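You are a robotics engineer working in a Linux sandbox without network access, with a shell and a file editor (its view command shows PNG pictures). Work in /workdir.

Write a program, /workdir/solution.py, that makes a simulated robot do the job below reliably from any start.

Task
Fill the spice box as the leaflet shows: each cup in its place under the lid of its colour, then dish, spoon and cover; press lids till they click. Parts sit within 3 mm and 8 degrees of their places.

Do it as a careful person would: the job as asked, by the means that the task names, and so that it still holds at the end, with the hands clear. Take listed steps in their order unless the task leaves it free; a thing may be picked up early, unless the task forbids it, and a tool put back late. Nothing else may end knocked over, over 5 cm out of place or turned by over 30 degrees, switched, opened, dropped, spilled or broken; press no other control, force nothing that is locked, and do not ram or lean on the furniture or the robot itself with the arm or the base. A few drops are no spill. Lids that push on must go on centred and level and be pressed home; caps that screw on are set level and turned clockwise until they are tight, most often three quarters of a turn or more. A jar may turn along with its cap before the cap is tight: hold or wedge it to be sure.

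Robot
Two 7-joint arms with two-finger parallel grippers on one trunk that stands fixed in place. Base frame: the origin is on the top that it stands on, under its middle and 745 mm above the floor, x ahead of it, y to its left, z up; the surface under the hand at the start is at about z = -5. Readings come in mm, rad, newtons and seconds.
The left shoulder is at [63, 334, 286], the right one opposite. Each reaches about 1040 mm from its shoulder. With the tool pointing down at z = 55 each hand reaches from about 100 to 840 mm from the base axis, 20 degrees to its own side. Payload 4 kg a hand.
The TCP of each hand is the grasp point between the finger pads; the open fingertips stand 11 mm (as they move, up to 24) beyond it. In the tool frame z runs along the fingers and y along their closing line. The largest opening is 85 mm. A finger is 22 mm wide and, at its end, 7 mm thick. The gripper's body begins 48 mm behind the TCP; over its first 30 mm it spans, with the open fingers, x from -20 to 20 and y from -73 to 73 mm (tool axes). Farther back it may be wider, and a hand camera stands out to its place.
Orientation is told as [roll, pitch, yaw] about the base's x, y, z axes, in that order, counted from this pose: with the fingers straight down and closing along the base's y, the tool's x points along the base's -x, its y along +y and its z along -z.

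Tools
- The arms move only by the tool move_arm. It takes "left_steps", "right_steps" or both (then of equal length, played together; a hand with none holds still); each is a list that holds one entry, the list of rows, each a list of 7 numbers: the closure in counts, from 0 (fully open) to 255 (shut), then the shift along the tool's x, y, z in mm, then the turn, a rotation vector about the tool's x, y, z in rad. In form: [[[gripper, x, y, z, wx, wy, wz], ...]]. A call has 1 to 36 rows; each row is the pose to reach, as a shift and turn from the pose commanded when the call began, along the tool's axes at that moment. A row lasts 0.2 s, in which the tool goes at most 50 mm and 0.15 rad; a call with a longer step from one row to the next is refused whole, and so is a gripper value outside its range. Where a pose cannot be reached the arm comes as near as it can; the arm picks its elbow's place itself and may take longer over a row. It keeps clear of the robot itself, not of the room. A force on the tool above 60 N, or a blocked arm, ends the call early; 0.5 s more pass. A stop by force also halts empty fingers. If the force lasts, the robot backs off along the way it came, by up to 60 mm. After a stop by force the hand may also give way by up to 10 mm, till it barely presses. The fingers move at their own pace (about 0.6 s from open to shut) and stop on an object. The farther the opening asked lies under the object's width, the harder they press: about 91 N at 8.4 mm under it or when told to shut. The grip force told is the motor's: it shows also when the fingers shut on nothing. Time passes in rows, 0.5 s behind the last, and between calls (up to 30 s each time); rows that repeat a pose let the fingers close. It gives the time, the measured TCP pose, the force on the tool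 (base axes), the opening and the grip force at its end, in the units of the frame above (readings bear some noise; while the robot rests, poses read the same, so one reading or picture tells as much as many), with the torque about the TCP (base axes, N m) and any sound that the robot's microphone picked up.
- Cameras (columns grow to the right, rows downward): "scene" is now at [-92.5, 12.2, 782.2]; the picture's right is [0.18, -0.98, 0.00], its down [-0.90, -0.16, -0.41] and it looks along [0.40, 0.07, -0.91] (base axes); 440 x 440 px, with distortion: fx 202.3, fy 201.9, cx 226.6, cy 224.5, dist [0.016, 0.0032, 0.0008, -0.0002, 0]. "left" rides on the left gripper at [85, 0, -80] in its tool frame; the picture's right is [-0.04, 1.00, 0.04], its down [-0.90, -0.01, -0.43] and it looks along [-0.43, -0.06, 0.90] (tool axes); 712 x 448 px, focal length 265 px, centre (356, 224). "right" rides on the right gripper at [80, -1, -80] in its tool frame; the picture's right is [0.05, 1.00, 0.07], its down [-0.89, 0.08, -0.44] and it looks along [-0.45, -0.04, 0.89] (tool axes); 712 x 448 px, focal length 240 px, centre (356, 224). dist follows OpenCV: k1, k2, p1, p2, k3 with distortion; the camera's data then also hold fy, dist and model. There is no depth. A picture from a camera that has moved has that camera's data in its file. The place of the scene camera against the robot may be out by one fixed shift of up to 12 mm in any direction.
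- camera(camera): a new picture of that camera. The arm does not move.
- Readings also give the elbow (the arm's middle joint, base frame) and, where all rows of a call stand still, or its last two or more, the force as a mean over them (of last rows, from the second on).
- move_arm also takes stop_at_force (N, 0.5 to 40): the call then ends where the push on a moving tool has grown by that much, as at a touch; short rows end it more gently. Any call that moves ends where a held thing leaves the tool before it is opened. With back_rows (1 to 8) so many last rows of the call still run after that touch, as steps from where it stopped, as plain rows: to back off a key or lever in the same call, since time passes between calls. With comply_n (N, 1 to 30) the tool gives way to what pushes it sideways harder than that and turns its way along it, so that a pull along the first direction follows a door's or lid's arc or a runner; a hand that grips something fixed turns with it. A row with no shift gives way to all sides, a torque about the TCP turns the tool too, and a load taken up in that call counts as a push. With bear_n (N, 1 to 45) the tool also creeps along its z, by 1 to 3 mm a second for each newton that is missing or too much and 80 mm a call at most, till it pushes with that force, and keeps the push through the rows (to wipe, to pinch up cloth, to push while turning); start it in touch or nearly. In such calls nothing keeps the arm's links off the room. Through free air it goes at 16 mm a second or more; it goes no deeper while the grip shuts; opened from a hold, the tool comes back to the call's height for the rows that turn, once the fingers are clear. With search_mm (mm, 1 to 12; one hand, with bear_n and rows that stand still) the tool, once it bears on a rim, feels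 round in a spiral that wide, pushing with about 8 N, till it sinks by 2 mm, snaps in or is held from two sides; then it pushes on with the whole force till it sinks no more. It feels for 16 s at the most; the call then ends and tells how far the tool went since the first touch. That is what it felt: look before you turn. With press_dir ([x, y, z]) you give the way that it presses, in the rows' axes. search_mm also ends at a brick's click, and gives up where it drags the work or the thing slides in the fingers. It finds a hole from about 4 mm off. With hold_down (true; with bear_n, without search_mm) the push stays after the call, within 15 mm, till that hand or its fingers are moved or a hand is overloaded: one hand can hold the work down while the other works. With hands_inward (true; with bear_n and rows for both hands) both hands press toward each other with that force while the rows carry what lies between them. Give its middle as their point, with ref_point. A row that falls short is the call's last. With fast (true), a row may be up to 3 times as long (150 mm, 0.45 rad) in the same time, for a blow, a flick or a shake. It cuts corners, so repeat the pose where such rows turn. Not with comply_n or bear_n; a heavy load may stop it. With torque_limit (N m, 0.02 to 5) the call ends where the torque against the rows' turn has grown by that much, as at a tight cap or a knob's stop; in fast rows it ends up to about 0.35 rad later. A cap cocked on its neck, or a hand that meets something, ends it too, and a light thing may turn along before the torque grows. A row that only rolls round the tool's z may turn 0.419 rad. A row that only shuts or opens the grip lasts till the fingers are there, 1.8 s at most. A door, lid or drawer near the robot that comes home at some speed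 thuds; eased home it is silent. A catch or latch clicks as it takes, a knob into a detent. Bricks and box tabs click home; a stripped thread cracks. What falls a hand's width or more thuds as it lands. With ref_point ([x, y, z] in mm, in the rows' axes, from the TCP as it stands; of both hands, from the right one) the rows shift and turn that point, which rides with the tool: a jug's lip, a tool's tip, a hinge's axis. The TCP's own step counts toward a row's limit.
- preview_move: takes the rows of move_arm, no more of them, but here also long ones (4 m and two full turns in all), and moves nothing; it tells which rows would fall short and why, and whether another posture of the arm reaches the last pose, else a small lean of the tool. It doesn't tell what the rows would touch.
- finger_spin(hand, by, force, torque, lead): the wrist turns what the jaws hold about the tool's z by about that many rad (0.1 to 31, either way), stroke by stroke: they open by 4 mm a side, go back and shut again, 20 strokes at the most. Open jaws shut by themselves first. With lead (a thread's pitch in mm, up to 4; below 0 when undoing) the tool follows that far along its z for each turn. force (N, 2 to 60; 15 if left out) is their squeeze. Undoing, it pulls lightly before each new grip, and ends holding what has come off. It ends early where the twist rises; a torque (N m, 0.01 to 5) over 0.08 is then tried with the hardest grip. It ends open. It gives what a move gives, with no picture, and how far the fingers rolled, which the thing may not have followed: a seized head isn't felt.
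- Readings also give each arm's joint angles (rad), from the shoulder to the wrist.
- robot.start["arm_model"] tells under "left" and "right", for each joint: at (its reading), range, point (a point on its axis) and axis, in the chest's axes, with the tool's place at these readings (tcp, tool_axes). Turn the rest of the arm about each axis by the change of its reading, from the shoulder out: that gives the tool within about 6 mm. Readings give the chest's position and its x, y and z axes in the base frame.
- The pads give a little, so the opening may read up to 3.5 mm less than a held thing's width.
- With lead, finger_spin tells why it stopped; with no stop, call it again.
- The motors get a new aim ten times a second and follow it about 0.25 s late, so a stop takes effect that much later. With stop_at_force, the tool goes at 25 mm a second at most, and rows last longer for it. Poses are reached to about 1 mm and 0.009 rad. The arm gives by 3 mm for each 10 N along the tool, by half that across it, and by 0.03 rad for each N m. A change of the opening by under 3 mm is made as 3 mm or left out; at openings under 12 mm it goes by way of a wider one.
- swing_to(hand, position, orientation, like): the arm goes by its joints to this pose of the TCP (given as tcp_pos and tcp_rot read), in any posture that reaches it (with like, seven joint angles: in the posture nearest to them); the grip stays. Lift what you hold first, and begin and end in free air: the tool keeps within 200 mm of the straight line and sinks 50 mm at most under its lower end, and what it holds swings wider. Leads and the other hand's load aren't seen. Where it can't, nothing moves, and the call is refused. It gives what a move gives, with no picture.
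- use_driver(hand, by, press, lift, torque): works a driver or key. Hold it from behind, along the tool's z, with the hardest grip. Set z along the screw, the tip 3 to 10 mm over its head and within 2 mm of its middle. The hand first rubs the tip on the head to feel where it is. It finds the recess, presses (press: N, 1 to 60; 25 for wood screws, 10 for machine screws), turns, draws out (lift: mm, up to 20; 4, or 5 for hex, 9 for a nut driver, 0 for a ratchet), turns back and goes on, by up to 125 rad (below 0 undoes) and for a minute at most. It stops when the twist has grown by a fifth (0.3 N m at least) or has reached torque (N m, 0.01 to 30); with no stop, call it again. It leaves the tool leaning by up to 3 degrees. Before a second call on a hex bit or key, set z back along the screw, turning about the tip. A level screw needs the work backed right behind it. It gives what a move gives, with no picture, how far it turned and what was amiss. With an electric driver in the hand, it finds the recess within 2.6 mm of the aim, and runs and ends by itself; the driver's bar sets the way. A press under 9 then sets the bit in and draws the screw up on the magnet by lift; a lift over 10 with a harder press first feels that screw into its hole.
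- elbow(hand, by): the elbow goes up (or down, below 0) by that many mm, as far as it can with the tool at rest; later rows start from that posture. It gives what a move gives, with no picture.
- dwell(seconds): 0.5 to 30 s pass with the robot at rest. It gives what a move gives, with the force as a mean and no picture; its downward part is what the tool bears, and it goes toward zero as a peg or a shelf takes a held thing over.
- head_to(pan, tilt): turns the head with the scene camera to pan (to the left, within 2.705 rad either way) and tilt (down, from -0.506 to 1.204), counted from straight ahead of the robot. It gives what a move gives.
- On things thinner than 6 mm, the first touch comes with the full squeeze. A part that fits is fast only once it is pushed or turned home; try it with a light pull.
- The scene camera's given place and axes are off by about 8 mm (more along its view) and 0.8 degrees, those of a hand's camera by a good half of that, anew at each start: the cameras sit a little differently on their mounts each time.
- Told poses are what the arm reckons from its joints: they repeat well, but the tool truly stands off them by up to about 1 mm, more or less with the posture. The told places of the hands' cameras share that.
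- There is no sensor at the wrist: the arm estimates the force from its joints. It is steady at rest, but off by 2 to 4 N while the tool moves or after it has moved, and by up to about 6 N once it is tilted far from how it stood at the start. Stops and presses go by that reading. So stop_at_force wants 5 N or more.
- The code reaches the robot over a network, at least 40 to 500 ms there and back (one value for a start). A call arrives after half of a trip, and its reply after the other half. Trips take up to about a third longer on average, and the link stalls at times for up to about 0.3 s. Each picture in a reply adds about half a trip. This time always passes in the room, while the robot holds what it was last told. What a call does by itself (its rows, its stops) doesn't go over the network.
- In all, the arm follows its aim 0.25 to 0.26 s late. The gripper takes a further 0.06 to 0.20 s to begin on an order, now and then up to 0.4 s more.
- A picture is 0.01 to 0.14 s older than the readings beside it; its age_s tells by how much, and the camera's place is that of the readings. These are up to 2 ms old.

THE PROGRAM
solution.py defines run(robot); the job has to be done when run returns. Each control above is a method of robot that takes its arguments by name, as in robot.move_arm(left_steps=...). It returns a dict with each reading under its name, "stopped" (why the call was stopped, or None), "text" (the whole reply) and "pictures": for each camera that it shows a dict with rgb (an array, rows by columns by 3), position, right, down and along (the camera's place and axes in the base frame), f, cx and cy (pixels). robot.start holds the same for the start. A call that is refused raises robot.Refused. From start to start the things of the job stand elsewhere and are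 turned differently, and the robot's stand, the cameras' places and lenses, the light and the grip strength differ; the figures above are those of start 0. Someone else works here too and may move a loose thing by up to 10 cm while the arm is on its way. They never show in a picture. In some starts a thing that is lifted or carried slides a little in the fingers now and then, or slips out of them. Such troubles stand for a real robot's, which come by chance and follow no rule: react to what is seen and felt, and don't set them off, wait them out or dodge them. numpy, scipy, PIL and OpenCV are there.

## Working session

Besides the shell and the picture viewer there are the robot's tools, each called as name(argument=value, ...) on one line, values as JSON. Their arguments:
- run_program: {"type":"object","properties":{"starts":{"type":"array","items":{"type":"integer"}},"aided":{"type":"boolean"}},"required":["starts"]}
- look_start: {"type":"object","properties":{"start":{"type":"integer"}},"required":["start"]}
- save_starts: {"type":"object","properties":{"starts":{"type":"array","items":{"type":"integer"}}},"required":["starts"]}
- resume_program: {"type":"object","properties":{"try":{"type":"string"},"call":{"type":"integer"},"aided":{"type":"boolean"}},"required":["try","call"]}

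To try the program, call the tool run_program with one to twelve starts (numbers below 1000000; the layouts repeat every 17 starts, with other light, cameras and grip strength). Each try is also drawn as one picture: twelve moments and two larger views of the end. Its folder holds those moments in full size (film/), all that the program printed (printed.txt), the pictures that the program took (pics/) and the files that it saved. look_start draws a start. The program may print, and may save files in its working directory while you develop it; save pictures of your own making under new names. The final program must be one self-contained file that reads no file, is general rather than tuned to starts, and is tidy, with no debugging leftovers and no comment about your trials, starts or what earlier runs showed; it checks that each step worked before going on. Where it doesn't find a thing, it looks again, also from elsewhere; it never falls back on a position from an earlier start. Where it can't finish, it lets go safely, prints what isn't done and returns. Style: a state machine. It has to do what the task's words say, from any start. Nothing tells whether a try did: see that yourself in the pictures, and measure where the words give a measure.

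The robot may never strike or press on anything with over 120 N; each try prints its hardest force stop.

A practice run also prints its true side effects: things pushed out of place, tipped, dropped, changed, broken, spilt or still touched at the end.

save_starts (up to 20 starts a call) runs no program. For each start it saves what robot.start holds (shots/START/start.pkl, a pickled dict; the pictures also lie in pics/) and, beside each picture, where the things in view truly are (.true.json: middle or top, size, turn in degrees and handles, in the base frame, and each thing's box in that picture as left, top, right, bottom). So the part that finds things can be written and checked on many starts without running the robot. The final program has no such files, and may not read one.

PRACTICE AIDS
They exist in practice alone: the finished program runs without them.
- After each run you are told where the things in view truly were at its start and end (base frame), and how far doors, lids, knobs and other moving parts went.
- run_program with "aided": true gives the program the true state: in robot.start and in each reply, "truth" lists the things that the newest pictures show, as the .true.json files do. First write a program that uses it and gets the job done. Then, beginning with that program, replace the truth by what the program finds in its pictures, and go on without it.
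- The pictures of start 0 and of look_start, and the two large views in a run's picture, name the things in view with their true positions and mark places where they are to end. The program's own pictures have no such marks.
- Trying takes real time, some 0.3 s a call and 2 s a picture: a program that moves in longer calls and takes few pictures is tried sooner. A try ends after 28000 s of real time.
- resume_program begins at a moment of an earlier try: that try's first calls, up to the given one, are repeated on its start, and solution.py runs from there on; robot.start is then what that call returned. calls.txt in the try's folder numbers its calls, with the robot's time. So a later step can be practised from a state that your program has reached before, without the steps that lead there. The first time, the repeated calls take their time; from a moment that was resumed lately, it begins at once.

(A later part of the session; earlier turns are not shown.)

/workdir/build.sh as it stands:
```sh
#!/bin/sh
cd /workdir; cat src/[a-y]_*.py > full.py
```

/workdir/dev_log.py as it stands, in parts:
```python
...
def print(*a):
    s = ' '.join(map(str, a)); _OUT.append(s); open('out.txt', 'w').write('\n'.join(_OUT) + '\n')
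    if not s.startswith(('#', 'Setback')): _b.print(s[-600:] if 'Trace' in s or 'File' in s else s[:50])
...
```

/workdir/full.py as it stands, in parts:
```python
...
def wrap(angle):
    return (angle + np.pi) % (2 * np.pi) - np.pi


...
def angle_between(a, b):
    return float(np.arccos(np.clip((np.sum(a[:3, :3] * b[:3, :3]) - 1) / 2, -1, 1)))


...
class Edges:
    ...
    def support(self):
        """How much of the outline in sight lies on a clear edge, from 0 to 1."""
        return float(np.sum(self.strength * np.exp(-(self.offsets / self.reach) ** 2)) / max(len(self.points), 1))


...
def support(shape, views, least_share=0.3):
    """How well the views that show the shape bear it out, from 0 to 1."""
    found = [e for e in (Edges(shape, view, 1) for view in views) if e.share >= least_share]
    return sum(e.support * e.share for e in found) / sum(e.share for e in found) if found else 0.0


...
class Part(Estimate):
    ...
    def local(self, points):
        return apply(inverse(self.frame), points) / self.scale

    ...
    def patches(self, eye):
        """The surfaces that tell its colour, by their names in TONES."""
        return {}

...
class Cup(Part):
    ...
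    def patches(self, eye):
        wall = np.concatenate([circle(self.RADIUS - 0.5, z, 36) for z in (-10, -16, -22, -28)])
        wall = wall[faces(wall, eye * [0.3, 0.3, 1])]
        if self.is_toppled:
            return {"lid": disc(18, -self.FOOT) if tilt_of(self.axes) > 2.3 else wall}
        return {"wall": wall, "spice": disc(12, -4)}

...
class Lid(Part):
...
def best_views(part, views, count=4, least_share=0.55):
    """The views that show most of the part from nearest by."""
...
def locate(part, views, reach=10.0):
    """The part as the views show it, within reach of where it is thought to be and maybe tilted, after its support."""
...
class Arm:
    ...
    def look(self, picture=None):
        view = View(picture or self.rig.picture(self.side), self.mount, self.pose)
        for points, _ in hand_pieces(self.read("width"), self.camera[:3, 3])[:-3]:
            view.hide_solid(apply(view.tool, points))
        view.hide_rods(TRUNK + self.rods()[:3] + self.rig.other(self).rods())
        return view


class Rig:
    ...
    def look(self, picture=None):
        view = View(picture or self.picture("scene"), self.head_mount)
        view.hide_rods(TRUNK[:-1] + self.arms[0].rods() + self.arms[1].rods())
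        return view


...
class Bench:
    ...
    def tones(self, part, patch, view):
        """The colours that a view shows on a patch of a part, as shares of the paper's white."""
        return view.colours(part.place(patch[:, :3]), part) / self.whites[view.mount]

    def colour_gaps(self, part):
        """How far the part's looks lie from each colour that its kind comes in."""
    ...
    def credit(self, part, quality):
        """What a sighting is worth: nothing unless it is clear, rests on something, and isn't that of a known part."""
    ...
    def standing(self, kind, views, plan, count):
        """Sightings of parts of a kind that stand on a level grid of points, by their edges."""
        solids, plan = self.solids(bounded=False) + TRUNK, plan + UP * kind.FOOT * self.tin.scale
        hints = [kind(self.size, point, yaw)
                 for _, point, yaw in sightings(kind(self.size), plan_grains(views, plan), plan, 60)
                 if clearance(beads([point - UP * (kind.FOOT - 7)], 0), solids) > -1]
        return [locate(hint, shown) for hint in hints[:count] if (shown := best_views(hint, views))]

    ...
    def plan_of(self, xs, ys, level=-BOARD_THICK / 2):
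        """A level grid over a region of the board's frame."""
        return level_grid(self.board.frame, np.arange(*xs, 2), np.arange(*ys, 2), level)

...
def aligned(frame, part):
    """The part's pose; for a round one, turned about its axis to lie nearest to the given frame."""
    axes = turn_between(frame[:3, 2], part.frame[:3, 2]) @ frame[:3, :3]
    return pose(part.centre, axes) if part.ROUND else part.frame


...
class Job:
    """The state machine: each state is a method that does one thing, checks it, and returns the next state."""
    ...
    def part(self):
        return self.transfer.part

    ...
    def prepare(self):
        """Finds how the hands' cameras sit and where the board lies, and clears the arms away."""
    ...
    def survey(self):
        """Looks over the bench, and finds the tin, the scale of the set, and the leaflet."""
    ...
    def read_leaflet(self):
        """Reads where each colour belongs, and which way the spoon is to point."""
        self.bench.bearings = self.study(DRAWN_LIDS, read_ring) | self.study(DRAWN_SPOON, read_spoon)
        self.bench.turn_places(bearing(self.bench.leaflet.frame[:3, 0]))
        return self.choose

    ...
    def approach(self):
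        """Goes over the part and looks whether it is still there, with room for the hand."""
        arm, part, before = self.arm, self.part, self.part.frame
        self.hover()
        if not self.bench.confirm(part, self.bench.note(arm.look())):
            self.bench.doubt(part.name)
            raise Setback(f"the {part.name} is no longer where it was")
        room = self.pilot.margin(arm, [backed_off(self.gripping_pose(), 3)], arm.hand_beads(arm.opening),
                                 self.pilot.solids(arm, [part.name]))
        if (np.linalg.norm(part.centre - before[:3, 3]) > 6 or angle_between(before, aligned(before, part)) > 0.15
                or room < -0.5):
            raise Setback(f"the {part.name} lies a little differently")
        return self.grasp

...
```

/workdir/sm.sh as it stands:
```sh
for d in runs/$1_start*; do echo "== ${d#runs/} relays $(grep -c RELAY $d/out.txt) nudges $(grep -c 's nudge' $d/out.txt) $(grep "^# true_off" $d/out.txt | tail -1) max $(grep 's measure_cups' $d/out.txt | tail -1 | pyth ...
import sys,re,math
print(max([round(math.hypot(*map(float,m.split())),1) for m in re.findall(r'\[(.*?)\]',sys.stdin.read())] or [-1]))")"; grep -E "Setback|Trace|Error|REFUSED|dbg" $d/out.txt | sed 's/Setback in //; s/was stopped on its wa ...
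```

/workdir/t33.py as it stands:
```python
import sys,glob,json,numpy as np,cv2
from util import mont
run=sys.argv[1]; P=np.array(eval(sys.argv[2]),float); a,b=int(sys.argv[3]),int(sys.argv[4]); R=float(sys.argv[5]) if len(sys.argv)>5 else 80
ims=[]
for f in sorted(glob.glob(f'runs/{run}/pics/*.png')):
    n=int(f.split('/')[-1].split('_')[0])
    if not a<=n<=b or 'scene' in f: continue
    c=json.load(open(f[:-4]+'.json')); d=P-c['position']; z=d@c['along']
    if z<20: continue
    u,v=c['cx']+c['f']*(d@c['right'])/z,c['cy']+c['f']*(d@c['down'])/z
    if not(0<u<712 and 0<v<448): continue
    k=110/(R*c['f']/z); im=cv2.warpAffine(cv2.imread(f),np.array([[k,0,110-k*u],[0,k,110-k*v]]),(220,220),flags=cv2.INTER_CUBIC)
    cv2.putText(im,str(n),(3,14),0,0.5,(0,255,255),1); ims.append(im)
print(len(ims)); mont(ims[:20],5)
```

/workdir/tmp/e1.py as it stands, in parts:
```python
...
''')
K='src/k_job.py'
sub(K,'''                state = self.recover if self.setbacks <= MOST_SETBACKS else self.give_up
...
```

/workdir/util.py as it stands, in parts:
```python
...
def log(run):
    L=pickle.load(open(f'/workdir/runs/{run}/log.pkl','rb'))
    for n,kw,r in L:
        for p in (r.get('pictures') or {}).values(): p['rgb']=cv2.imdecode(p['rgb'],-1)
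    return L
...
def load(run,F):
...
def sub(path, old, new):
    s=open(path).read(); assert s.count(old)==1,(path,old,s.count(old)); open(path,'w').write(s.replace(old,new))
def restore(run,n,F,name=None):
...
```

View /workdir/tmp/a.png

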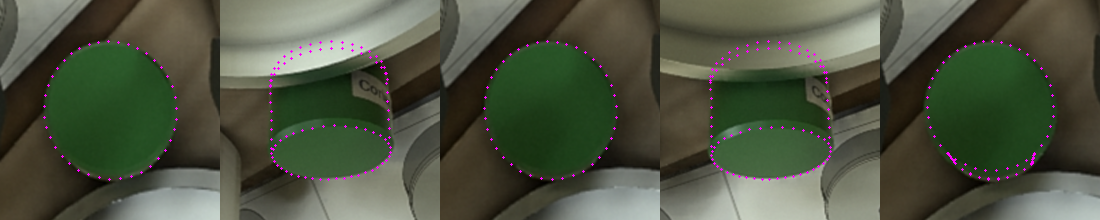

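```bash
cd /workdir && python3 - <<'E'
from util import *
sub('src/k_job.py','''        if (np.linalg.norm(part.centre - before[:3, 3]) > 6 or angle_between(before, aligned(before, part)) > 0.15
                or room < -0.5):
''','''        change = max(np.linalg.norm(part.centre - before[:3, 3]), 40 * angle_between(before, aligned(before, part)))
        if change > 6 + min(1.5 * self.setbacks, 8) or room < -0.5:
''')
E
sh build.sh; cat > t41.py <<'E'
import full as F, numpy as np, glob, pickle, sys, types, time
from util import *
np.set_printoptions(precision=2)
for d in sys.argv[1:]:
    run=d[5:]; S=pickle.load(open(d+'/snap.pkl','rb'))[0]; L=log(run)
    job=F.Job(types.SimpleNamespace(start=L[0][2])); rig=job.rig; rig.picture=lambda c:L[0][2]['pictures'][c]; job.prepare(); V=[]
    for _,_,r in L[1:S['n']+1]:
        if 'left_tcp_pos' in r: rig.readings=r
        V+=[a.look(r['pictures'][a.side]) for a in rig.arms if a.side in (r.get('pictures') or {})]
    job.tour=lambda s:V[:-1]; job.pilot.look_at=lambda *a,**k:V[-1]; t0=time.time()
    try: job.survey(); job.read_leaflet()
    except F.Setback as e: print(run,e); continue
    b=job.bench
    bad=[k for k,v in S['parts'].items() if k not in b.parts or np.linalg.norm(b.parts[k].centre-v[2][:3,3])>3]
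    db=max(abs(F.wrap((b.bearings[k] or 0)-(w or 0))) for k,w in S['bearings'].items())
    print(run[9:],len(b.parts),len(S['parts']),bad,round(np.degrees(db),1),f'{time.time()-t0:.0f}s',end='; ',flush=True)
E
(OMP_NUM_THREADS=1 timeout 560 python3 t41.py runs/031_* runs/030_* > tmp/o1.txt 2>&1 &  OMP_NUM_THREADS=1 timeout 560 python3 t41.py runs/025_* runs/026_start4* runs/022_start0 > tmp/o2.txt 2>&1; wait); cat tmp/o1.txt tmp/o2.txt
```

```text
13000 18 18 [] 0.1 22s; 13001 18 18 [] 1.5 25s; 13002 18 18 [] 0.0 24s; 13003 18 18 [] 1.5 22s; 13004 18 18 [] 0.0 20s; 13005 18 18 [] 1.5 19s; 13006 18 18 [] 0.0 19s; 13007 18 18 [] 1.5 17s; 13008 18 18 [] 0.0 17s; 13009 18 18 [] 0.0 20s; 13014 18 17 [] 0.1 21s; 13015 18 18 [] 0.0 19s; 10039 18 18 [] 0.0 20s; 11043 18 18 [] 0.1 18s; 37 18 18 [] 0.0 21s; 38 18 18 [] 0.0 24s; 39 18 18 [] 0.0 21s; 40 18 18 [] 0.0 21s; 41 18 18 [] 1.5 20s; 51 18 18 [] 1.5 20s; 52 18 18 [] 0.0 18s; 53 18 18 [] 0.0 17s; 42 18 18 [] 0.0 17s; 43 18 18 [] 1.1 20s; 44 18 18 [] 0.0 20s; 45 18 18 [] 1.5 18s; 46 18 18 [] 0.0 18s; 47 18 18 [] 1.5 18s; 48 18 18 [] 0.0 18s; 49 18 18 [] 0.0 17s; 0 18 18 [] 1.5 20s; 
```

```bash
cd /workdir && cat full.py dev_log.py > solution.py; awk 'length>120' full.py | wc -l; python3 -c "print([(s,s%17) for s in (21001,22002,23003,24004,25005,26006,27007,28008,29009,30010,31011,32012)])"
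```

```text
0
[(21001, 6), (22002, 4), (23003, 2), (24004, 0), (25005, 15), (26006, 13), (27007, 11), (28008, 9), (29009, 7), (30010, 5), (31011, 3), (32012, 1)]
```

run_program(starts=[21001,22002,23003,24004,25005,26006,27007,28008,29009,30010,31011,32012])

```text
start 21001: the program ran to its end; ended at 941 s after 505 calls; force stops 0; side effects: none; picture: runs/032_start21001/film.png
truly, at the start (base frame, mm): spice tin middle [366.0, -162.0, 38.0], turned -89.0 degrees; yellow turmeric cup middle [247.0, -35.0, 21.0], turned -106.0 degrees; red chilli cup middle [409.0, 259.0, 21.0], turned -8.0 degrees; green coriander cup middle [53.0, 127.0, 13.0], turned -176.0 degrees; white ginger cup middle [520.0, 203.0, 18.0], turned -156.0 degrees; blue mustard cup middle [241.0, 282.0, 21.0], turned -29.0 degrees; orange cumin cup middle [95.0, 39.0, 13.0], turned 95.0 degrees; black pepper cup middle [480.0, 280.0, 21.0], turned 151.0 degrees; inner dish middle [391.0, 44.0, 13.0], turned 152.0 degrees; brass spice spoon middle [242.0, -102.0, 10.0], turned 140.0 degrees; yellow cup lid middle [264.0, -480.0, 14.0], turned 34.0 degrees; red cup lid middle [420.0, -572.0, 12.0], turned -20.0 degrees; green cup lid middle [105.0, -235.0, 7.0], turned 20.0 degrees; blue cup lid middle [236.0, -191.0, 14.0], turned 179.0 degrees; orange cup lid middle [337.0, -534.0, 14.0], turned 170.0 degrees; black cup lid middle [182.0, -457.0, 14.0], turned 105.0 degrees
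truly, at the end (base frame, mm): spice tin middle [366.0, -162.0, 38.0], turned -88.0 degrees; inner dish middle [366.0, -162.0, 66.0], turned 135.0 degrees; brass spice spoon middle [342.0, -176.0, 66.0], turned -151.0 degrees; spice tin cover middle [366.0, -162.0, 78.0], turned -52.0 degrees; yellow towel middle [-23.0, -786.0, 18.0], its own corners [[-6.0, -896.0, -2.0], [46.0, -844.0, 12.0], [-71.0, -657.0, -2.0], [2.0, -862.0, 40.0]], 18% lying open; red tray middle [226.0, -809.0, 7.0], turned -119.0 degrees
The spice box is filled and closed.

start 22002: the program ran to its end; ended at 950 s after 455 calls; force stops 0; side effects: none; picture: runs/032_start22002/film.png
truly, at the start (base frame, mm): spice tin middle [370.0, -83.0, 31.0], turned -86.0 degrees; yellow turmeric cup middle [132.0, 107.0, 6.0], turned 123.0 degrees; red chilli cup middle [365.0, 333.0, 11.0], turned -106.0 degrees; green coriander cup middle [230.0, 182.0, 14.0], turned -67.0 degrees; white ginger cup middle [275.0, 329.0, 11.0], turned -164.0 degrees; blue mustard cup middle [133.0, -251.0, 6.0], turned 170.0 degrees; orange cumin cup middle [141.0, 189.0, 9.0], turned -77.0 degrees; black pepper cup middle [449.0, 333.0, 12.0], turned -44.0 degrees; inner dish middle [363.0, 87.0, 6.0], turned 50.0 degrees; brass spice spoon middle [238.0, -63.0, 3.0], turned -62.0 degrees; yellow cup lid middle [328.0, -504.0, 4.0], turned -172.0 degrees; red cup lid middle [500.0, -515.0, 0.0], turned 163.0 degrees; green cup lid middle [242.0, -168.0, 7.0], turned -160.0 degrees; white cup lid middle [235.0, -265.0, 7.0], turned 56.0 degrees; blue cup lid middle [217.0, -465.0, 7.0], turned 80.0 degrees; orange cup lid middle [381.0, -401.0, 7.0], turned 81.0 degrees
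truly, at the end (base frame, mm): spice tin middle [370.0, -84.0, 31.0], turned -86.0 degrees; spice tin cover middle [370.0, -84.0, 71.0], turned 107.0 degrees; yellow towel middle [60.0, -780.0, 11.0], its own corners [[90.0, -887.0, -9.0], [135.0, -829.0, 5.0], [-4.0, -658.0, -9.0], [94.0, -852.0, 33.0]], 18% lying open; red tray middle [303.0, -760.0, 0.0], turned -101.0 degrees
The spice box is filled and closed.

start 23003: the program ran to its end; ended at 977 s after 543 calls; force stops 0; side effects: none; picture: runs/032_start23003/film.png
truly, at the start (base frame, mm): spice tin middle [351.0, -11.0, 37.0], turned -89.0 degrees; yellow turmeric cup middle [11.0, 182.0, 11.0], turned -143.0 degrees; red chilli cup middle [351.0, 394.0, 19.0], turned -18.0 degrees; green coriander cup middle [254.0, 256.0, 19.0], turned -119.0 degrees; white ginger cup middle [217.0, 71.0, 19.0], turned 43.0 degrees; blue mustard cup middle [305.0, 316.0, 19.0], turned -179.0 degrees; orange cumin cup middle [475.0, 337.0, 19.0], turned 13.0 degrees; black pepper cup middle [255.0, 137.0, 19.0], turned -144.0 degrees; inner dish middle [394.0, 172.0, 11.0], turned 79.0 degrees; brass spice spoon middle [221.0, -4.0, 7.0], turned 80.0 degrees; yellow cup lid middle [200.0, -247.0, 12.0], turned -177.0 degrees; red cup lid middle [553.0, -325.0, 4.0], turned -138.0 degrees; green cup lid middle [224.0, -370.0, 12.0], turned 86.0 degrees; white cup lid middle [333.0, -354.0, 12.0], turned 128.0 degrees; blue cup lid middle [242.0, -103.0, 12.0], turned 42.0 degrees; orange cup lid middle [114.0, -139.0, 4.0], turned 152.0 degrees
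truly, at the end (base frame, mm): spice tin middle [352.0, -12.0, 37.0], turned -90.0 degrees; spice tin cover middle [352.0, -12.0, 79.0], turned 49.0 degrees; red tray middle [191.0, -678.0, 4.0], turned -84.0 degrees
The spice box is filled and closed.

start 24004: the program ran to its end; ended at 979 s after 518 calls; force stops 0; side effects: none; picture: runs/032_start24004/film.png
truly, at the start (base frame, mm): spice tin middle [398.0, 21.0, 35.0], turned -91.0 degrees; yellow turmeric cup middle [165.0, 290.0, 11.0], turned -86.0 degrees; red chilli cup middle [426.0, 461.0, 17.0], turned 118.0 degrees; green coriander cup middle [117.0, 193.0, 11.0], turned -115.0 degrees; white ginger cup middle [498.0, 371.0, 18.0], turned -107.0 degrees; blue mustard cup middle [255.0, 152.0, 18.0], turned -2.0 degrees; orange cumin cup middle [368.0, 372.0, 18.0], turned -27.0 degrees; black pepper cup middle [253.0, 405.0, 18.0], turned 49.0 degrees; inner dish middle [423.0, 242.0, 11.0], turned -28.0 degrees; brass spice spoon middle [266.0, 64.0, 8.0], turned -93.0 degrees; yellow cup lid middle [311.0, -324.0, 12.0], turned 177.0 degrees; red cup lid middle [554.0, -286.0, 4.0], turned 50.0 degrees; green cup lid middle [175.0, -98.0, 9.0], turned 85.0 degrees; white cup lid middle [100.0, -203.0, 4.0], turned 148.0 degrees; blue cup lid middle [199.0, -292.0, 12.0], turned -107.0 degrees; orange cup lid middle [379.0, -283.0, 12.0], turned -77.0 degrees
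truly, at the end (base frame, mm): spice tin middle [399.0, 21.0, 35.0], turned -91.0 degrees; inner dish middle [399.0, 21.0, 62.0], turned -57.0 degrees; brass spice spoon middle [375.0, 10.0, 62.0], turned -154.0 degrees; spice tin cover middle [399.0, 21.0, 74.0], turned -51.0 degrees; red tray middle [199.0, -692.0, 5.0], turned -102.0 degrees; yellow towel middle [-20.0, -607.0, 16.0], its own corners [[-6.0, -718.0, -4.0], [48.0, -667.0, 9.0], [-64.0, -477.0, -4.0], [4.0, -684.0, 38.0]], 18% lying open
The spice box is filled and closed.

start 25005: the program ran to its end; ended at 941 s after 534 calls; force stops 0; side effects: none; picture: runs/032_start25005/film.png
truly, at the start (base frame, mm): spice tin middle [397.0, -206.0, 44.0], turned -80.0 degrees; yellow turmeric cup middle [127.0, 9.0, 17.0], turned 71.0 degrees; red chilli cup middle [338.0, 230.0, 22.0], turned 104.0 degrees; green coriander cup middle [103.0, -92.0, 17.0], turned 173.0 degrees; white ginger cup middle [239.0, -114.0, 25.0], turned 81.0 degrees; blue mustard cup middle [234.0, -19.0, 25.0], turned 68.0 degrees; orange cumin cup middle [291.0, 113.0, 25.0], turned -101.0 degrees; black pepper cup middle [491.0, 202.0, 23.0], turned -32.0 degrees; inner dish middle [393.0, -4.0, 16.0], turned -67.0 degrees; brass spice spoon middle [239.0, -209.0, 12.0], turned 93.0 degrees; yellow cup lid middle [239.0, -291.0, 18.0], turned 160.0 degrees; red cup lid middle [478.0, -583.0, 18.0], turned 108.0 degrees; green cup lid middle [330.0, -569.0, 18.0], turned 59.0 degrees; blue cup lid middle [264.0, -370.0, 18.0], turned -11.0 degrees; orange cup lid middle [403.0, -558.0, 18.0], turned 158.0 degrees; black cup lid middle [186.0, -410.0, 14.0], turned -18.0 degrees
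truly, at the end (base frame, mm): spice tin middle [397.0, -206.0, 44.0], turned -80.0 degrees; inner dish middle [397.0, -206.0, 75.0], turned -88.0 degrees; brass spice spoon middle [373.0, -224.0, 75.0], turned -146.0 degrees; spice tin cover middle [397.0, -206.0, 89.0], turned -116.0 degrees; yellow towel middle [68.0, -895.0, 20.0], its own corners [[98.0, -1002.0, 0.0], [144.0, -944.0, 14.0], [6.0, -773.0, 0.0], [103.0, -967.0, 42.0]], 18% lying open
The spice box is filled and closed.

start 26006: the program ran to its end; ended at 856 s after 485 calls; force stops 0; side effects: none; picture: runs/032_start26006/film.png
truly, at the start (base frame, mm): spice tin middle [392.0, -47.0, 38.0], turned -89.0 degrees; yellow turmeric cup middle [202.0, 382.0, 11.0], turned -21.0 degrees; red chilli cup middle [320.0, 377.0, 15.0], turned -124.0 degrees; green coriander cup middle [186.0, 147.0, 16.0], turned 139.0 degrees; white ginger cup middle [333.0, 307.0, 19.0], turned -76.0 degrees; blue mustard cup middle [237.0, 35.0, 19.0], turned -178.0 degrees; orange cumin cup middle [183.0, 261.0, 16.0], turned 98.0 degrees; black pepper cup middle [475.0, 373.0, 18.0], turned -85.0 degrees; inner dish middle [376.0, 152.0, 10.0], turned -145.0 degrees; brass spice spoon middle [245.0, -46.0, 7.0], turned -104.0 degrees; yellow cup lid middle [380.0, -485.0, 4.0], turned 24.0 degrees; red cup lid middle [593.0, -278.0, 4.0], turned 178.0 degrees; green cup lid middle [143.0, -173.0, 4.0], turned -17.0 degrees; white cup lid middle [226.0, -378.0, 10.0], turned 57.0 degrees; blue cup lid middle [266.0, -178.0, 12.0], turned -13.0 degrees; orange cup lid middle [343.0, -392.0, 12.0], turned 68.0 degrees
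truly, at the end (base frame, mm): spice tin middle [392.0, -47.0, 38.0], turned -89.0 degrees; red chilli cup middle [428.0, -87.0, 23.0], turned 144.0 degrees; white ginger cup middle [410.0, 6.0, 23.0], turned -171.0 degrees; blue mustard cup middle [357.0, -6.0, 23.0], turned -175.0 degrees; orange cumin cup middle [338.0, -57.0, 23.0], turned 61.0 degrees; black pepper cup middle [374.0, -98.0, 23.0], turned -118.0 degrees; inner dish middle [392.0, -47.0, 68.0], turned -163.0 degrees; brass spice spoon middle [366.0, -62.0, 69.0], turned -149.0 degrees; yellow cup lid middle [392.0, -47.0, 46.0], turned 98.0 degrees; red cup lid middle [428.0, -87.0, 46.0], turned -99.0 degrees; green cup lid middle [446.0, -37.0, 46.0], turned 28.0 degrees; white cup lid middle [410.0, 6.0, 46.0], turned 27.0 degrees; blue cup lid middle [357.0, -6.0, 46.0], turned 15.0 degrees; orange cup lid middle [338.0, -57.0, 46.0], turned 127.0 degrees; black cup lid middle [374.0, -98.0, 46.0], turned -130.0 degrees; spice tin cover middle [392.0, -47.0, 82.0], turned 36.0 degrees
The spice box is filled and closed.

start 27007: the program ran to its end; ended at 1102 s after 603 calls; force stops 0; side effects: none; picture: runs/032_start27007/film.png
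truly, at the start (base frame, mm): spice tin middle [394.0, 73.0, 35.0], turned -74.0 degrees; yellow turmeric cup middle [330.0, 432.0, 18.0], turned 101.0 degrees; red chilli cup middle [250.0, 246.0, 18.0], turned -16.0 degrees; green coriander cup middle [137.0, 237.0, 11.0], turned -83.0 degrees; white ginger cup middle [250.0, 150.0, 18.0], turned 25.0 degrees; blue mustard cup middle [475.0, 415.0, 18.0], turned -96.0 degrees; orange cumin cup middle [194.0, 469.0, 15.0], turned 131.0 degrees; black pepper cup middle [504.0, 496.0, 15.0], turned 122.0 degrees; inner dish middle [394.0, 275.0, 11.0], turned -157.0 degrees; brass spice spoon middle [251.0, 67.0, 7.0], turned 83.0 degrees; yellow cup lid middle [228.0, -84.0, 12.0], turned 52.0 degrees; red cup lid middle [523.0, -241.0, 5.0], turned -162.0 degrees; green cup lid middle [279.0, -260.0, 12.0], turned -171.0 degrees; white cup lid middle [104.0, -124.0, 5.0], turned -170.0 degrees; blue cup lid middle [356.0, -356.0, 10.0], turned -37.0 degrees; orange cup lid middle [136.0, -51.0, 5.0], turned 162.0 degrees
truly, at the end (base frame, mm): spice tin middle [396.0, 73.0, 35.0], turned -74.0 degrees; spice tin cover middle [396.0, 73.0, 74.0], turned 173.0 degrees; red tray middle [288.0, -663.0, 5.0], turned -96.0 degrees; yellow towel middle [-5.0, -590.0, 16.0], its own corners [[13.0, -700.0, -4.0], [65.0, -647.0, 10.0], [-55.0, -462.0, -4.0], [21.0, -666.0, 38.0]], 18% lying open
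The spice box is filled and closed.

start 28008: the program ran to its end; ended at 813 s after 467 calls; force stops 0; side effects: none; picture: runs/032_start28008/film.png
truly, at the start (base frame, mm): spice tin middle [380.0, -48.0, 32.0], turned -107.0 degrees; yellow turmeric cup middle [275.0, 264.0, 15.0], turned -166.0 degrees; red chilli cup middle [485.0, 366.0, 12.0], turned -35.0 degrees; green coriander cup middle [190.0, 230.0, 12.0], turned 6.0 degrees; white ginger cup middle [368.0, 384.0, 12.0], turned -30.0 degrees; blue mustard cup middle [280.0, 342.0, 15.0], turned -125.0 degrees; orange cumin cup middle [378.0, 286.0, 15.0], turned 40.0 degrees; black pepper cup middle [243.0, 63.0, 15.0], turned -19.0 degrees; inner dish middle [406.0, 152.0, 7.0], turned -171.0 degrees; brass spice spoon middle [238.0, 6.0, 4.0], turned 159.0 degrees; yellow cup lid middle [269.0, -468.0, 1.0], turned 108.0 degrees; red cup lid middle [229.0, -104.0, 8.0], turned -92.0 degrees; green cup lid middle [360.0, -368.0, 8.0], turned -92.0 degrees; white cup lid middle [150.0, -400.0, 8.0], turned 119.0 degrees; blue cup lid middle [421.0, -399.0, 8.0], turned 15.0 degrees; orange cup lid middle [205.0, -197.0, 8.0], turned -64.0 degrees
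truly, at the end (base frame, mm): spice tin middle [381.0, -47.0, 32.0], turned -108.0 degrees; yellow turmeric cup middle [381.0, -48.0, 19.0], turned 173.0 degrees; red chilli cup middle [408.0, -88.0, 19.0], turned -105.0 degrees; green coriander cup middle [431.0, -43.0, 19.0], turned 99.0 degrees; blue mustard cup middle [354.0, -5.0, 19.0], turned -160.0 degrees; orange cumin cup middle [331.0, -50.0, 19.0], turned -10.0 degrees; black pepper cup middle [359.0, -92.0, 19.0], turned -23.0 degrees; brass spice spoon middle [356.0, -59.0, 60.0], turned -155.0 degrees; yellow cup lid middle [381.0, -48.0, 40.0], turned -171.0 degrees; red cup lid middle [408.0, -88.0, 40.0], turned -41.0 degrees; green cup lid middle [431.0, -43.0, 40.0], turned 68.0 degrees; white cup lid middle [404.0, -2.0, 40.0], turned 119.0 degrees; blue cup lid middle [354.0, -5.0, 40.0], turned 22.0 degrees; orange cup lid middle [331.0, -50.0, 40.0], turned -14.0 degrees; black cup lid middle [359.0, -92.0, 40.0], turned -17.0 degrees; spice tin cover middle [381.0, -47.0, 72.0], turned 67.0 degrees
The spice box is filled and closed.

start 29009: the program ran to its end; ended at 907 s after 516 calls; force stops 0; side effects: none; picture: runs/032_start29009/film.png
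truly, at the start (base frame, mm): spice tin middle [376.0, -73.0, 41.0], turned 80.0 degrees; yellow turmeric cup middle [356.0, 320.0, 22.0], turned -32.0 degrees; red chilli cup middle [296.0, 235.0, 22.0], turned 98.0 degrees; green coriander cup middle [145.0, 40.0, 14.0], turned -4.0 degrees; white ginger cup middle [229.0, 11.0, 22.0], turned 11.0 degrees; blue mustard cup middle [218.0, 279.0, 22.0], turned -149.0 degrees; orange cumin cup middle [137.0, 173.0, 14.0], turned -81.0 degrees; black pepper cup middle [513.0, 357.0, 14.0], turned -108.0 degrees; inner dish middle [366.0, 121.0, 12.0], turned 50.0 degrees; brass spice spoon middle [239.0, -79.0, 9.0], turned 89.0 degrees; yellow cup lid middle [339.0, -498.0, 12.0], turned -104.0 degrees; red cup lid middle [566.0, -388.0, 7.0], turned 118.0 degrees; green cup lid middle [229.0, -421.0, 14.0], turned -28.0 degrees; white cup lid middle [236.0, -223.0, 14.0], turned -81.0 degrees; blue cup lid middle [376.0, -436.0, 14.0], turned 108.0 degrees; orange cup lid middle [105.0, -220.0, 7.0], turned 152.0 degrees
truly, at the end (base frame, mm): spice tin middle [376.0, -73.0, 41.0], turned 80.0 degrees; spice tin cover middle [376.0, -73.0, 86.0], turned 57.0 degrees; red tray middle [291.0, -765.0, 6.0], turned -110.0 degrees; yellow towel middle [29.0, -755.0, 17.0], its own corners [[54.0, -864.0, -3.0], [102.0, -808.0, 10.0], [-27.0, -630.0, -3.0], [60.0, -829.0, 39.0]], 18% lying open
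The spice box is filled and closed.

start 30010: the program ran to its end; ended at 907 s after 465 calls; force stops 0; side effects: none; picture: runs/032_start30010/film.png
truly, at the start (base frame, mm): spice tin middle [389.0, -46.0, 38.0], turned -90.0 degrees; yellow turmeric cup middle [404.0, 285.0, 18.0], turned -70.0 degrees; red chilli cup middle [198.0, 324.0, 18.0], turned -159.0 degrees; green coriander cup middle [130.0, 34.0, 11.0], turned -2.0 degrees; white ginger cup middle [388.0, 364.0, 18.0], turned 69.0 degrees; blue mustard cup middle [267.0, 336.0, 18.0], turned 33.0 degrees; orange cumin cup middle [117.0, 209.0, 11.0], turned -78.0 degrees; black pepper cup middle [262.0, -80.0, 18.0], turned 75.0 degrees; inner dish middle [354.0, 143.0, 9.0], turned -42.0 degrees; brass spice spoon middle [125.0, -223.0, -2.0], turned -18.0 degrees; yellow cup lid middle [361.0, -424.0, 11.0], turned 128.0 degrees; red cup lid middle [653.0, -437.0, 3.0], turned 144.0 degrees; green cup lid middle [259.0, -149.0, 11.0], turned 104.0 degrees; white cup lid middle [183.0, -398.0, 3.0], turned 120.0 degrees; blue cup lid middle [267.0, -241.0, 11.0], turned -130.0 degrees; orange cup lid middle [450.0, -404.0, 11.0], turned -153.0 degrees
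truly, at the end (base frame, mm): spice tin middle [388.0, -46.0, 38.0], turned -90.0 degrees; spice tin cover middle [388.0, -46.0, 83.0], turned 158.0 degrees; yellow towel middle [117.0, -772.0, 13.0], its own corners [[153.0, -878.0, -7.0], [196.0, -817.0, 7.0], [48.0, -654.0, -7.0], [156.0, -843.0, 35.0]], 18% lying open; red tray middle [370.0, -820.0, 2.0], turned -84.0 degrees
The spice box is filled and closed.

start 31011: the program ran to its end; ended at 949 s after 503 calls; force stops 0; side effects: none; picture: runs/032_start31011/film.png
truly, at the start (base frame, mm): spice tin middle [406.0, -255.0, 42.0], turned -66.0 degrees; yellow turmeric cup middle [180.0, 12.0, 23.0], turned -49.0 degrees; red chilli cup middle [383.0, 145.0, 23.0], turned -144.0 degrees; green coriander cup middle [139.0, -190.0, 16.0], turned 101.0 degrees; white ginger cup middle [287.0, 29.0, 23.0], turned 37.0 degrees; blue mustard cup middle [190.0, 109.0, 23.0], turned 70.0 degrees; orange cumin cup middle [242.0, -198.0, 23.0], turned 116.0 degrees; black pepper cup middle [470.0, 77.0, 23.0], turned -69.0 degrees; inner dish middle [388.0, -60.0, 14.0], turned -48.0 degrees; brass spice spoon middle [258.0, -304.0, 10.0], turned 89.0 degrees; yellow cup lid middle [270.0, -401.0, 16.0], turned -29.0 degrees; red cup lid middle [519.0, -695.0, 15.0], turned 57.0 degrees; green cup lid middle [177.0, -429.0, 8.0], turned 4.0 degrees; white cup lid middle [139.0, -561.0, 8.0], turned 47.0 degrees; blue cup lid middle [382.0, -623.0, 16.0], turned 67.0 degrees; orange cup lid middle [448.0, -636.0, 16.0], turned 11.0 degrees
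truly, at the end (base frame, mm): spice tin middle [407.0, -254.0, 42.0], turned -66.0 degrees; inner dish middle [407.0, -254.0, 73.0], turned -70.0 degrees; brass spice spoon middle [382.0, -274.0, 74.0], turned -142.0 degrees; spice tin cover middle [407.0, -254.0, 87.0], turned -59.0 degrees
The spice box is filled and closed.

start 32012: the program ran to its end; ended at 1479 s after 669 calls; force stops 0; side effects: none; picture: runs/032_start32012/film.png
truly, at the start (base frame, mm): spice tin middle [367.0, 121.0, 45.0], turned 98.0 degrees; yellow turmeric cup middle [264.0, 229.0, 26.0], turned 17.0 degrees; red chilli cup middle [436.0, 537.0, 23.0], turned 80.0 degrees; green coriander cup middle [170.0, 340.0, 18.0], turned -148.0 degrees; white ginger cup middle [240.0, 292.0, 26.0], turned 173.0 degrees; blue mustard cup middle [343.0, 462.0, 26.0], turned 60.0 degrees; black pepper cup middle [525.0, 493.0, 24.0], turned -54.0 degrees; inner dish middle [398.0, 327.0, 16.0], turned 101.0 degrees; brass spice spoon middle [227.0, 131.0, 13.0], turned -96.0 degrees; yellow cup lid middle [236.0, -28.0, 18.0], turned 14.0 degrees; red cup lid middle [503.0, -234.0, 17.0], turned -124.0 degrees; green cup lid middle [401.0, -231.0, 18.0], turned -114.0 degrees; white cup lid middle [203.0, -194.0, 18.0], turned -175.0 degrees; blue cup lid middle [319.0, -283.0, 15.0], turned 82.0 degrees; orange cup lid middle [143.0, -3.0, 11.0], turned -54.0 degrees; black cup lid middle [120.0, -126.0, 11.0], turned -117.0 degrees
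truly, at the end (base frame, mm): spice tin middle [367.0, 121.0, 45.0], turned 98.0 degrees; inner dish middle [368.0, 121.0, 75.0], turned 73.0 degrees; brass spice spoon middle [341.0, 107.0, 76.0], turned -152.0 degrees; spice tin cover middle [367.0, 121.0, 89.0], turned 120.0 degrees; red tray middle [241.0, -579.0, 10.0], turned -86.0 degrees; yellow towel middle [26.0, -540.0, 20.0], its own corners [[47.0, -650.0, 1.0], [97.0, -595.0, 14.0], [-27.0, -414.0, 1.0], [54.0, -615.0, 43.0]], 18% lying open
The spice box is filled and closed.
```

```bash
cd /workdir && cp full.py tmp/good_032.py; sh sm.sh 032 12; cat > t42.py <<'E'
import pickle,glob,sys,numpy as np
for d in sorted(sum((glob.glob(f'runs/{a}_*') for a in sys.argv[1:]),[])):
    SN=pickle.load(open(f'{d}/snap.pkl','rb')); a,z=SN[0],SN[-1]; lf=a['leaflet'][3]-np.pi/2
    w=lambda x:int(round(np.degrees((x+np.pi)%(2*np.pi)-np.pi)))
    print(d[14:],int(d[14:])%17,' '.join(f"{k[:3]}:{w(v-lf)}" for k,v in sorted(a['bearings'].items()) if v is not None),'| turned',round(np.degrees(z['bearings']['spoon']-a['bearings']['spoon']),1),'facing',w(a['leaflet'][3]))
E
python3 t42.py 032
```

```text
== 032_start21001 relays 3 nudges 5  max 1.2
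== 032_start22002 relays 2 nudges 2  max 1.3
      1 sight: the orange cup has slid in the fingers
== 032_start23003 relays 1 nudges 7  max 1.3
      1 approach: the spoon lies a little differently
== 032_start24004 relays 3 nudges 2  max 0.9
      1 approach: the yellow cup is no longer where it was
      1 sight: the red lid has slid in the fingers
== 032_start25005 relays 2 nudges 3  max 1.2
      1 carry: the left arm  5 (left hand): the held thing left the tool
      1 carry: the left arm  1 (left hand): the held thing left the tool
== 032_start26006 relays 4 nudges 1  max 1.1
      1 sight: the white lid has slid in the fingers
      1 sight: the white lid is not seen in the fingers
      1 approach: the spoon lies a little differently
== 032_start27007 relays 6 nudges 3  max 1.2
      1 grasp: the fingers shut to 0.0 mm on the blue cup
      1 carry: the left arm  14 (left hand): the held thing left the tool
      1 approach: the orange cup lies a little differently
      1 sight: the orange cup has slid in the fingers
      1 carry: the left arm  14 (left hand): the held thing left the tool
== 032_start28008 relays 2 nudges 1  max 1.3
      2 approach: the white cup lies a little differently
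      1 sight: the white lid has slid in the fingers
      1 carry: the left arm  11 (left hand): the held thing left the tool
      1 sight: the black lid has slid in the fingers
== 032_start29009 relays 3 nudges 3  max 1.1
      1 grasp: the fingers shut to 0.0 mm on the green cup
      1 sight: the black lid has slid in the fingers
      1 sight: the spoon has slid in the fingers
== 032_start30010 relays 1 nudges 3  max 1.2
      1 grasp: the fingers shut to 0.0 mm on the green cup
== 032_start31011 relays 2 nudges 2  max 1.0
      2 approach: the left arm finds no way to the green lid
      1 sight: the green lid has slid in the fingers
== 032_start32012 relays 2 nudges 4  max 1.1
      1 search_widely: not to be seen: red lid
      1 choose: no hand can get at the red lid
      1 approach: the spoon lies a little differently
21001 6 bla:-20 blu:-139 gre:101 ora:-80 red:40 spo:-59 whi:160 | turned 0.6 facing -3
22002 4 bla:-21 blu:-141 gre:99 ora:-81 red:39 spo:-58 whi:159 | turned 0.1 facing 2
23003 2 bla:-20 blu:-139 gre:101 ora:-80 red:40 spo:-58 whi:160 | turned 1.9 facing -4
24004 0 bla:-21 blu:-141 gre:99 ora:-81 red:39 spo:-58 whi:159 | turned -0.5 facing -5
25005 15 bla:-20 blu:-140 gre:100 ora:-80 red:40 spo:-59 whi:160 | turned -0.2 facing 3
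26006 13 bla:-20 blu:-139 gre:101 ora:-80 red:40 spo:-60 whi:160 | turned -0.3 facing 1
27007 11 bla:-20 blu:-140 gre:101 ora:-80 red:40 spo:-59 whi:160 | turned 2.3 facing -3
28008 9 bla:-20 blu:-139 gre:101 ora:-80 red:40 spo:-58 whi:160 | turned 0.2 facing -7
29009 7 bla:-21 blu:-141 gre:99 ora:-81 red:39 spo:-57 whi:159 | turned 0.0 facing 0
30010 5 bla:-21 blu:-141 gre:99 ora:-81 red:39 spo:-60 whi:159 | turned 0.4 facing 6
31011 3 bla:-21 blu:-141 gre:99 ora:-81 red:39 spo:-58 whi:159 | turned 0.3 facing 6
32012 1 bla:-18 blu:-138 gre:102 ora:-78 red:42 spo:-59 whi:162 | turned -0.6 facing -3
```

```bash
cd /workdir && python3 t33.py 032_start32012 "[503,-234,17]" 0 130 70; grep -n "search\|survey\|red lid" runs/032_start32012/out.txt | cut -c1-100; cat > t37.py <<'E'
import full as F, numpy as np, time
from util import *
np.set_printoptions(precision=2)
R='032_start32012'; n=pickle.load(open(f'runs/{R}/snap.pkl','rb'))[0]['n']
job,b,view,L=restore(R,n,F,'choose')
V=[view(i) for i in range(1,n+1) if L[i][2].get('pictures') and 'scene' not in L[i][2]['pictures']]
p=F.Lid(b.size,(503,-234,15),colour='red'); sh=F.best_views(p,V)
q,t=F.locate(p,sh); print(q,t.centre,[ (v.i,round(float(F.support(t,[v])),2)) for v in sh],b.credit(t,q),b.colour_gaps(t))
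print([np.median(b.tones(t,t.patches(t.local(v.eye))['lid'],v),axis=0) for v in sh], list(b.whites.values()))
S=b.standing(F.Lid,V,b.plan_of(*F.SURVEY_REGION),4)
for q,t in S: print(round(q,2),t.centre,round(b.credit(t,q),2))
print({k[:3]+k[-3:]:round(float(F.support(p,F.best_views(p,V))),2) for k,p in b.parts.items()})
E
python3 t37.py
```

```text
13
1:#1 116s survey s 1.069 n 17
3:#56 116s search s 1.069 n 17
4:#56 330s search_widely 
5:Setback in search_widely: not to be seen: red lid
93:Setback in choose: no hand can get at the red lid
96:#409 925s search s 1.069 n 17
97:#409 1104s search_widely 
98:#495 1104s choose red lid right risk 0.0 w 16.0 drop 0 cost 2.6 
0.5038594440237069 [ 500.77 -233.44   16.04] [(46, 0.69), (34, 0.43), (56, 0.45), (53, 0.44)] 0.4989226318796435 [0.6  0.37 1.17 1.17 1.53 0.3  1.05]
[array([0.68, 0.18, 0.04], dtype=float32), array([0.73, 0.22, 0.07], dtype=float32), array([0.73, 0.2 , 0.04], dtype=float32), array([0.71, 0.22, 0.07], dtype=float32)] [array([185.18, 170.05, 153.89], dtype=float32), array([219.53, 209.45, 189.43], dtype=float32)]
0.5 [ 500.75 -233.44   16.02] 0.49
0.08 [162.01 350.06  20.03] -0.0
0.08 [353.37 480.3    5.36] -0.0
0.16 [353.92 501.06  16.4 ] -0.0
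{'tintin': 0.63, 'covver': 0.75, 'disish': 0.62, 'spooon': 0.54, 'blucup': 0.75, 'yelcup': 0.75, 'redcup': 0.69, 'oracup': 0.79, 'grecup': 0.8, 'whicup': 0.71, 'blacup': 0.7, 'oralid': 0.75, 'whilid': 0.73, 'yellid': 0.68, 'blalid': 0.68, 'blulid': 0.56, 'grelid': 0.56}
```

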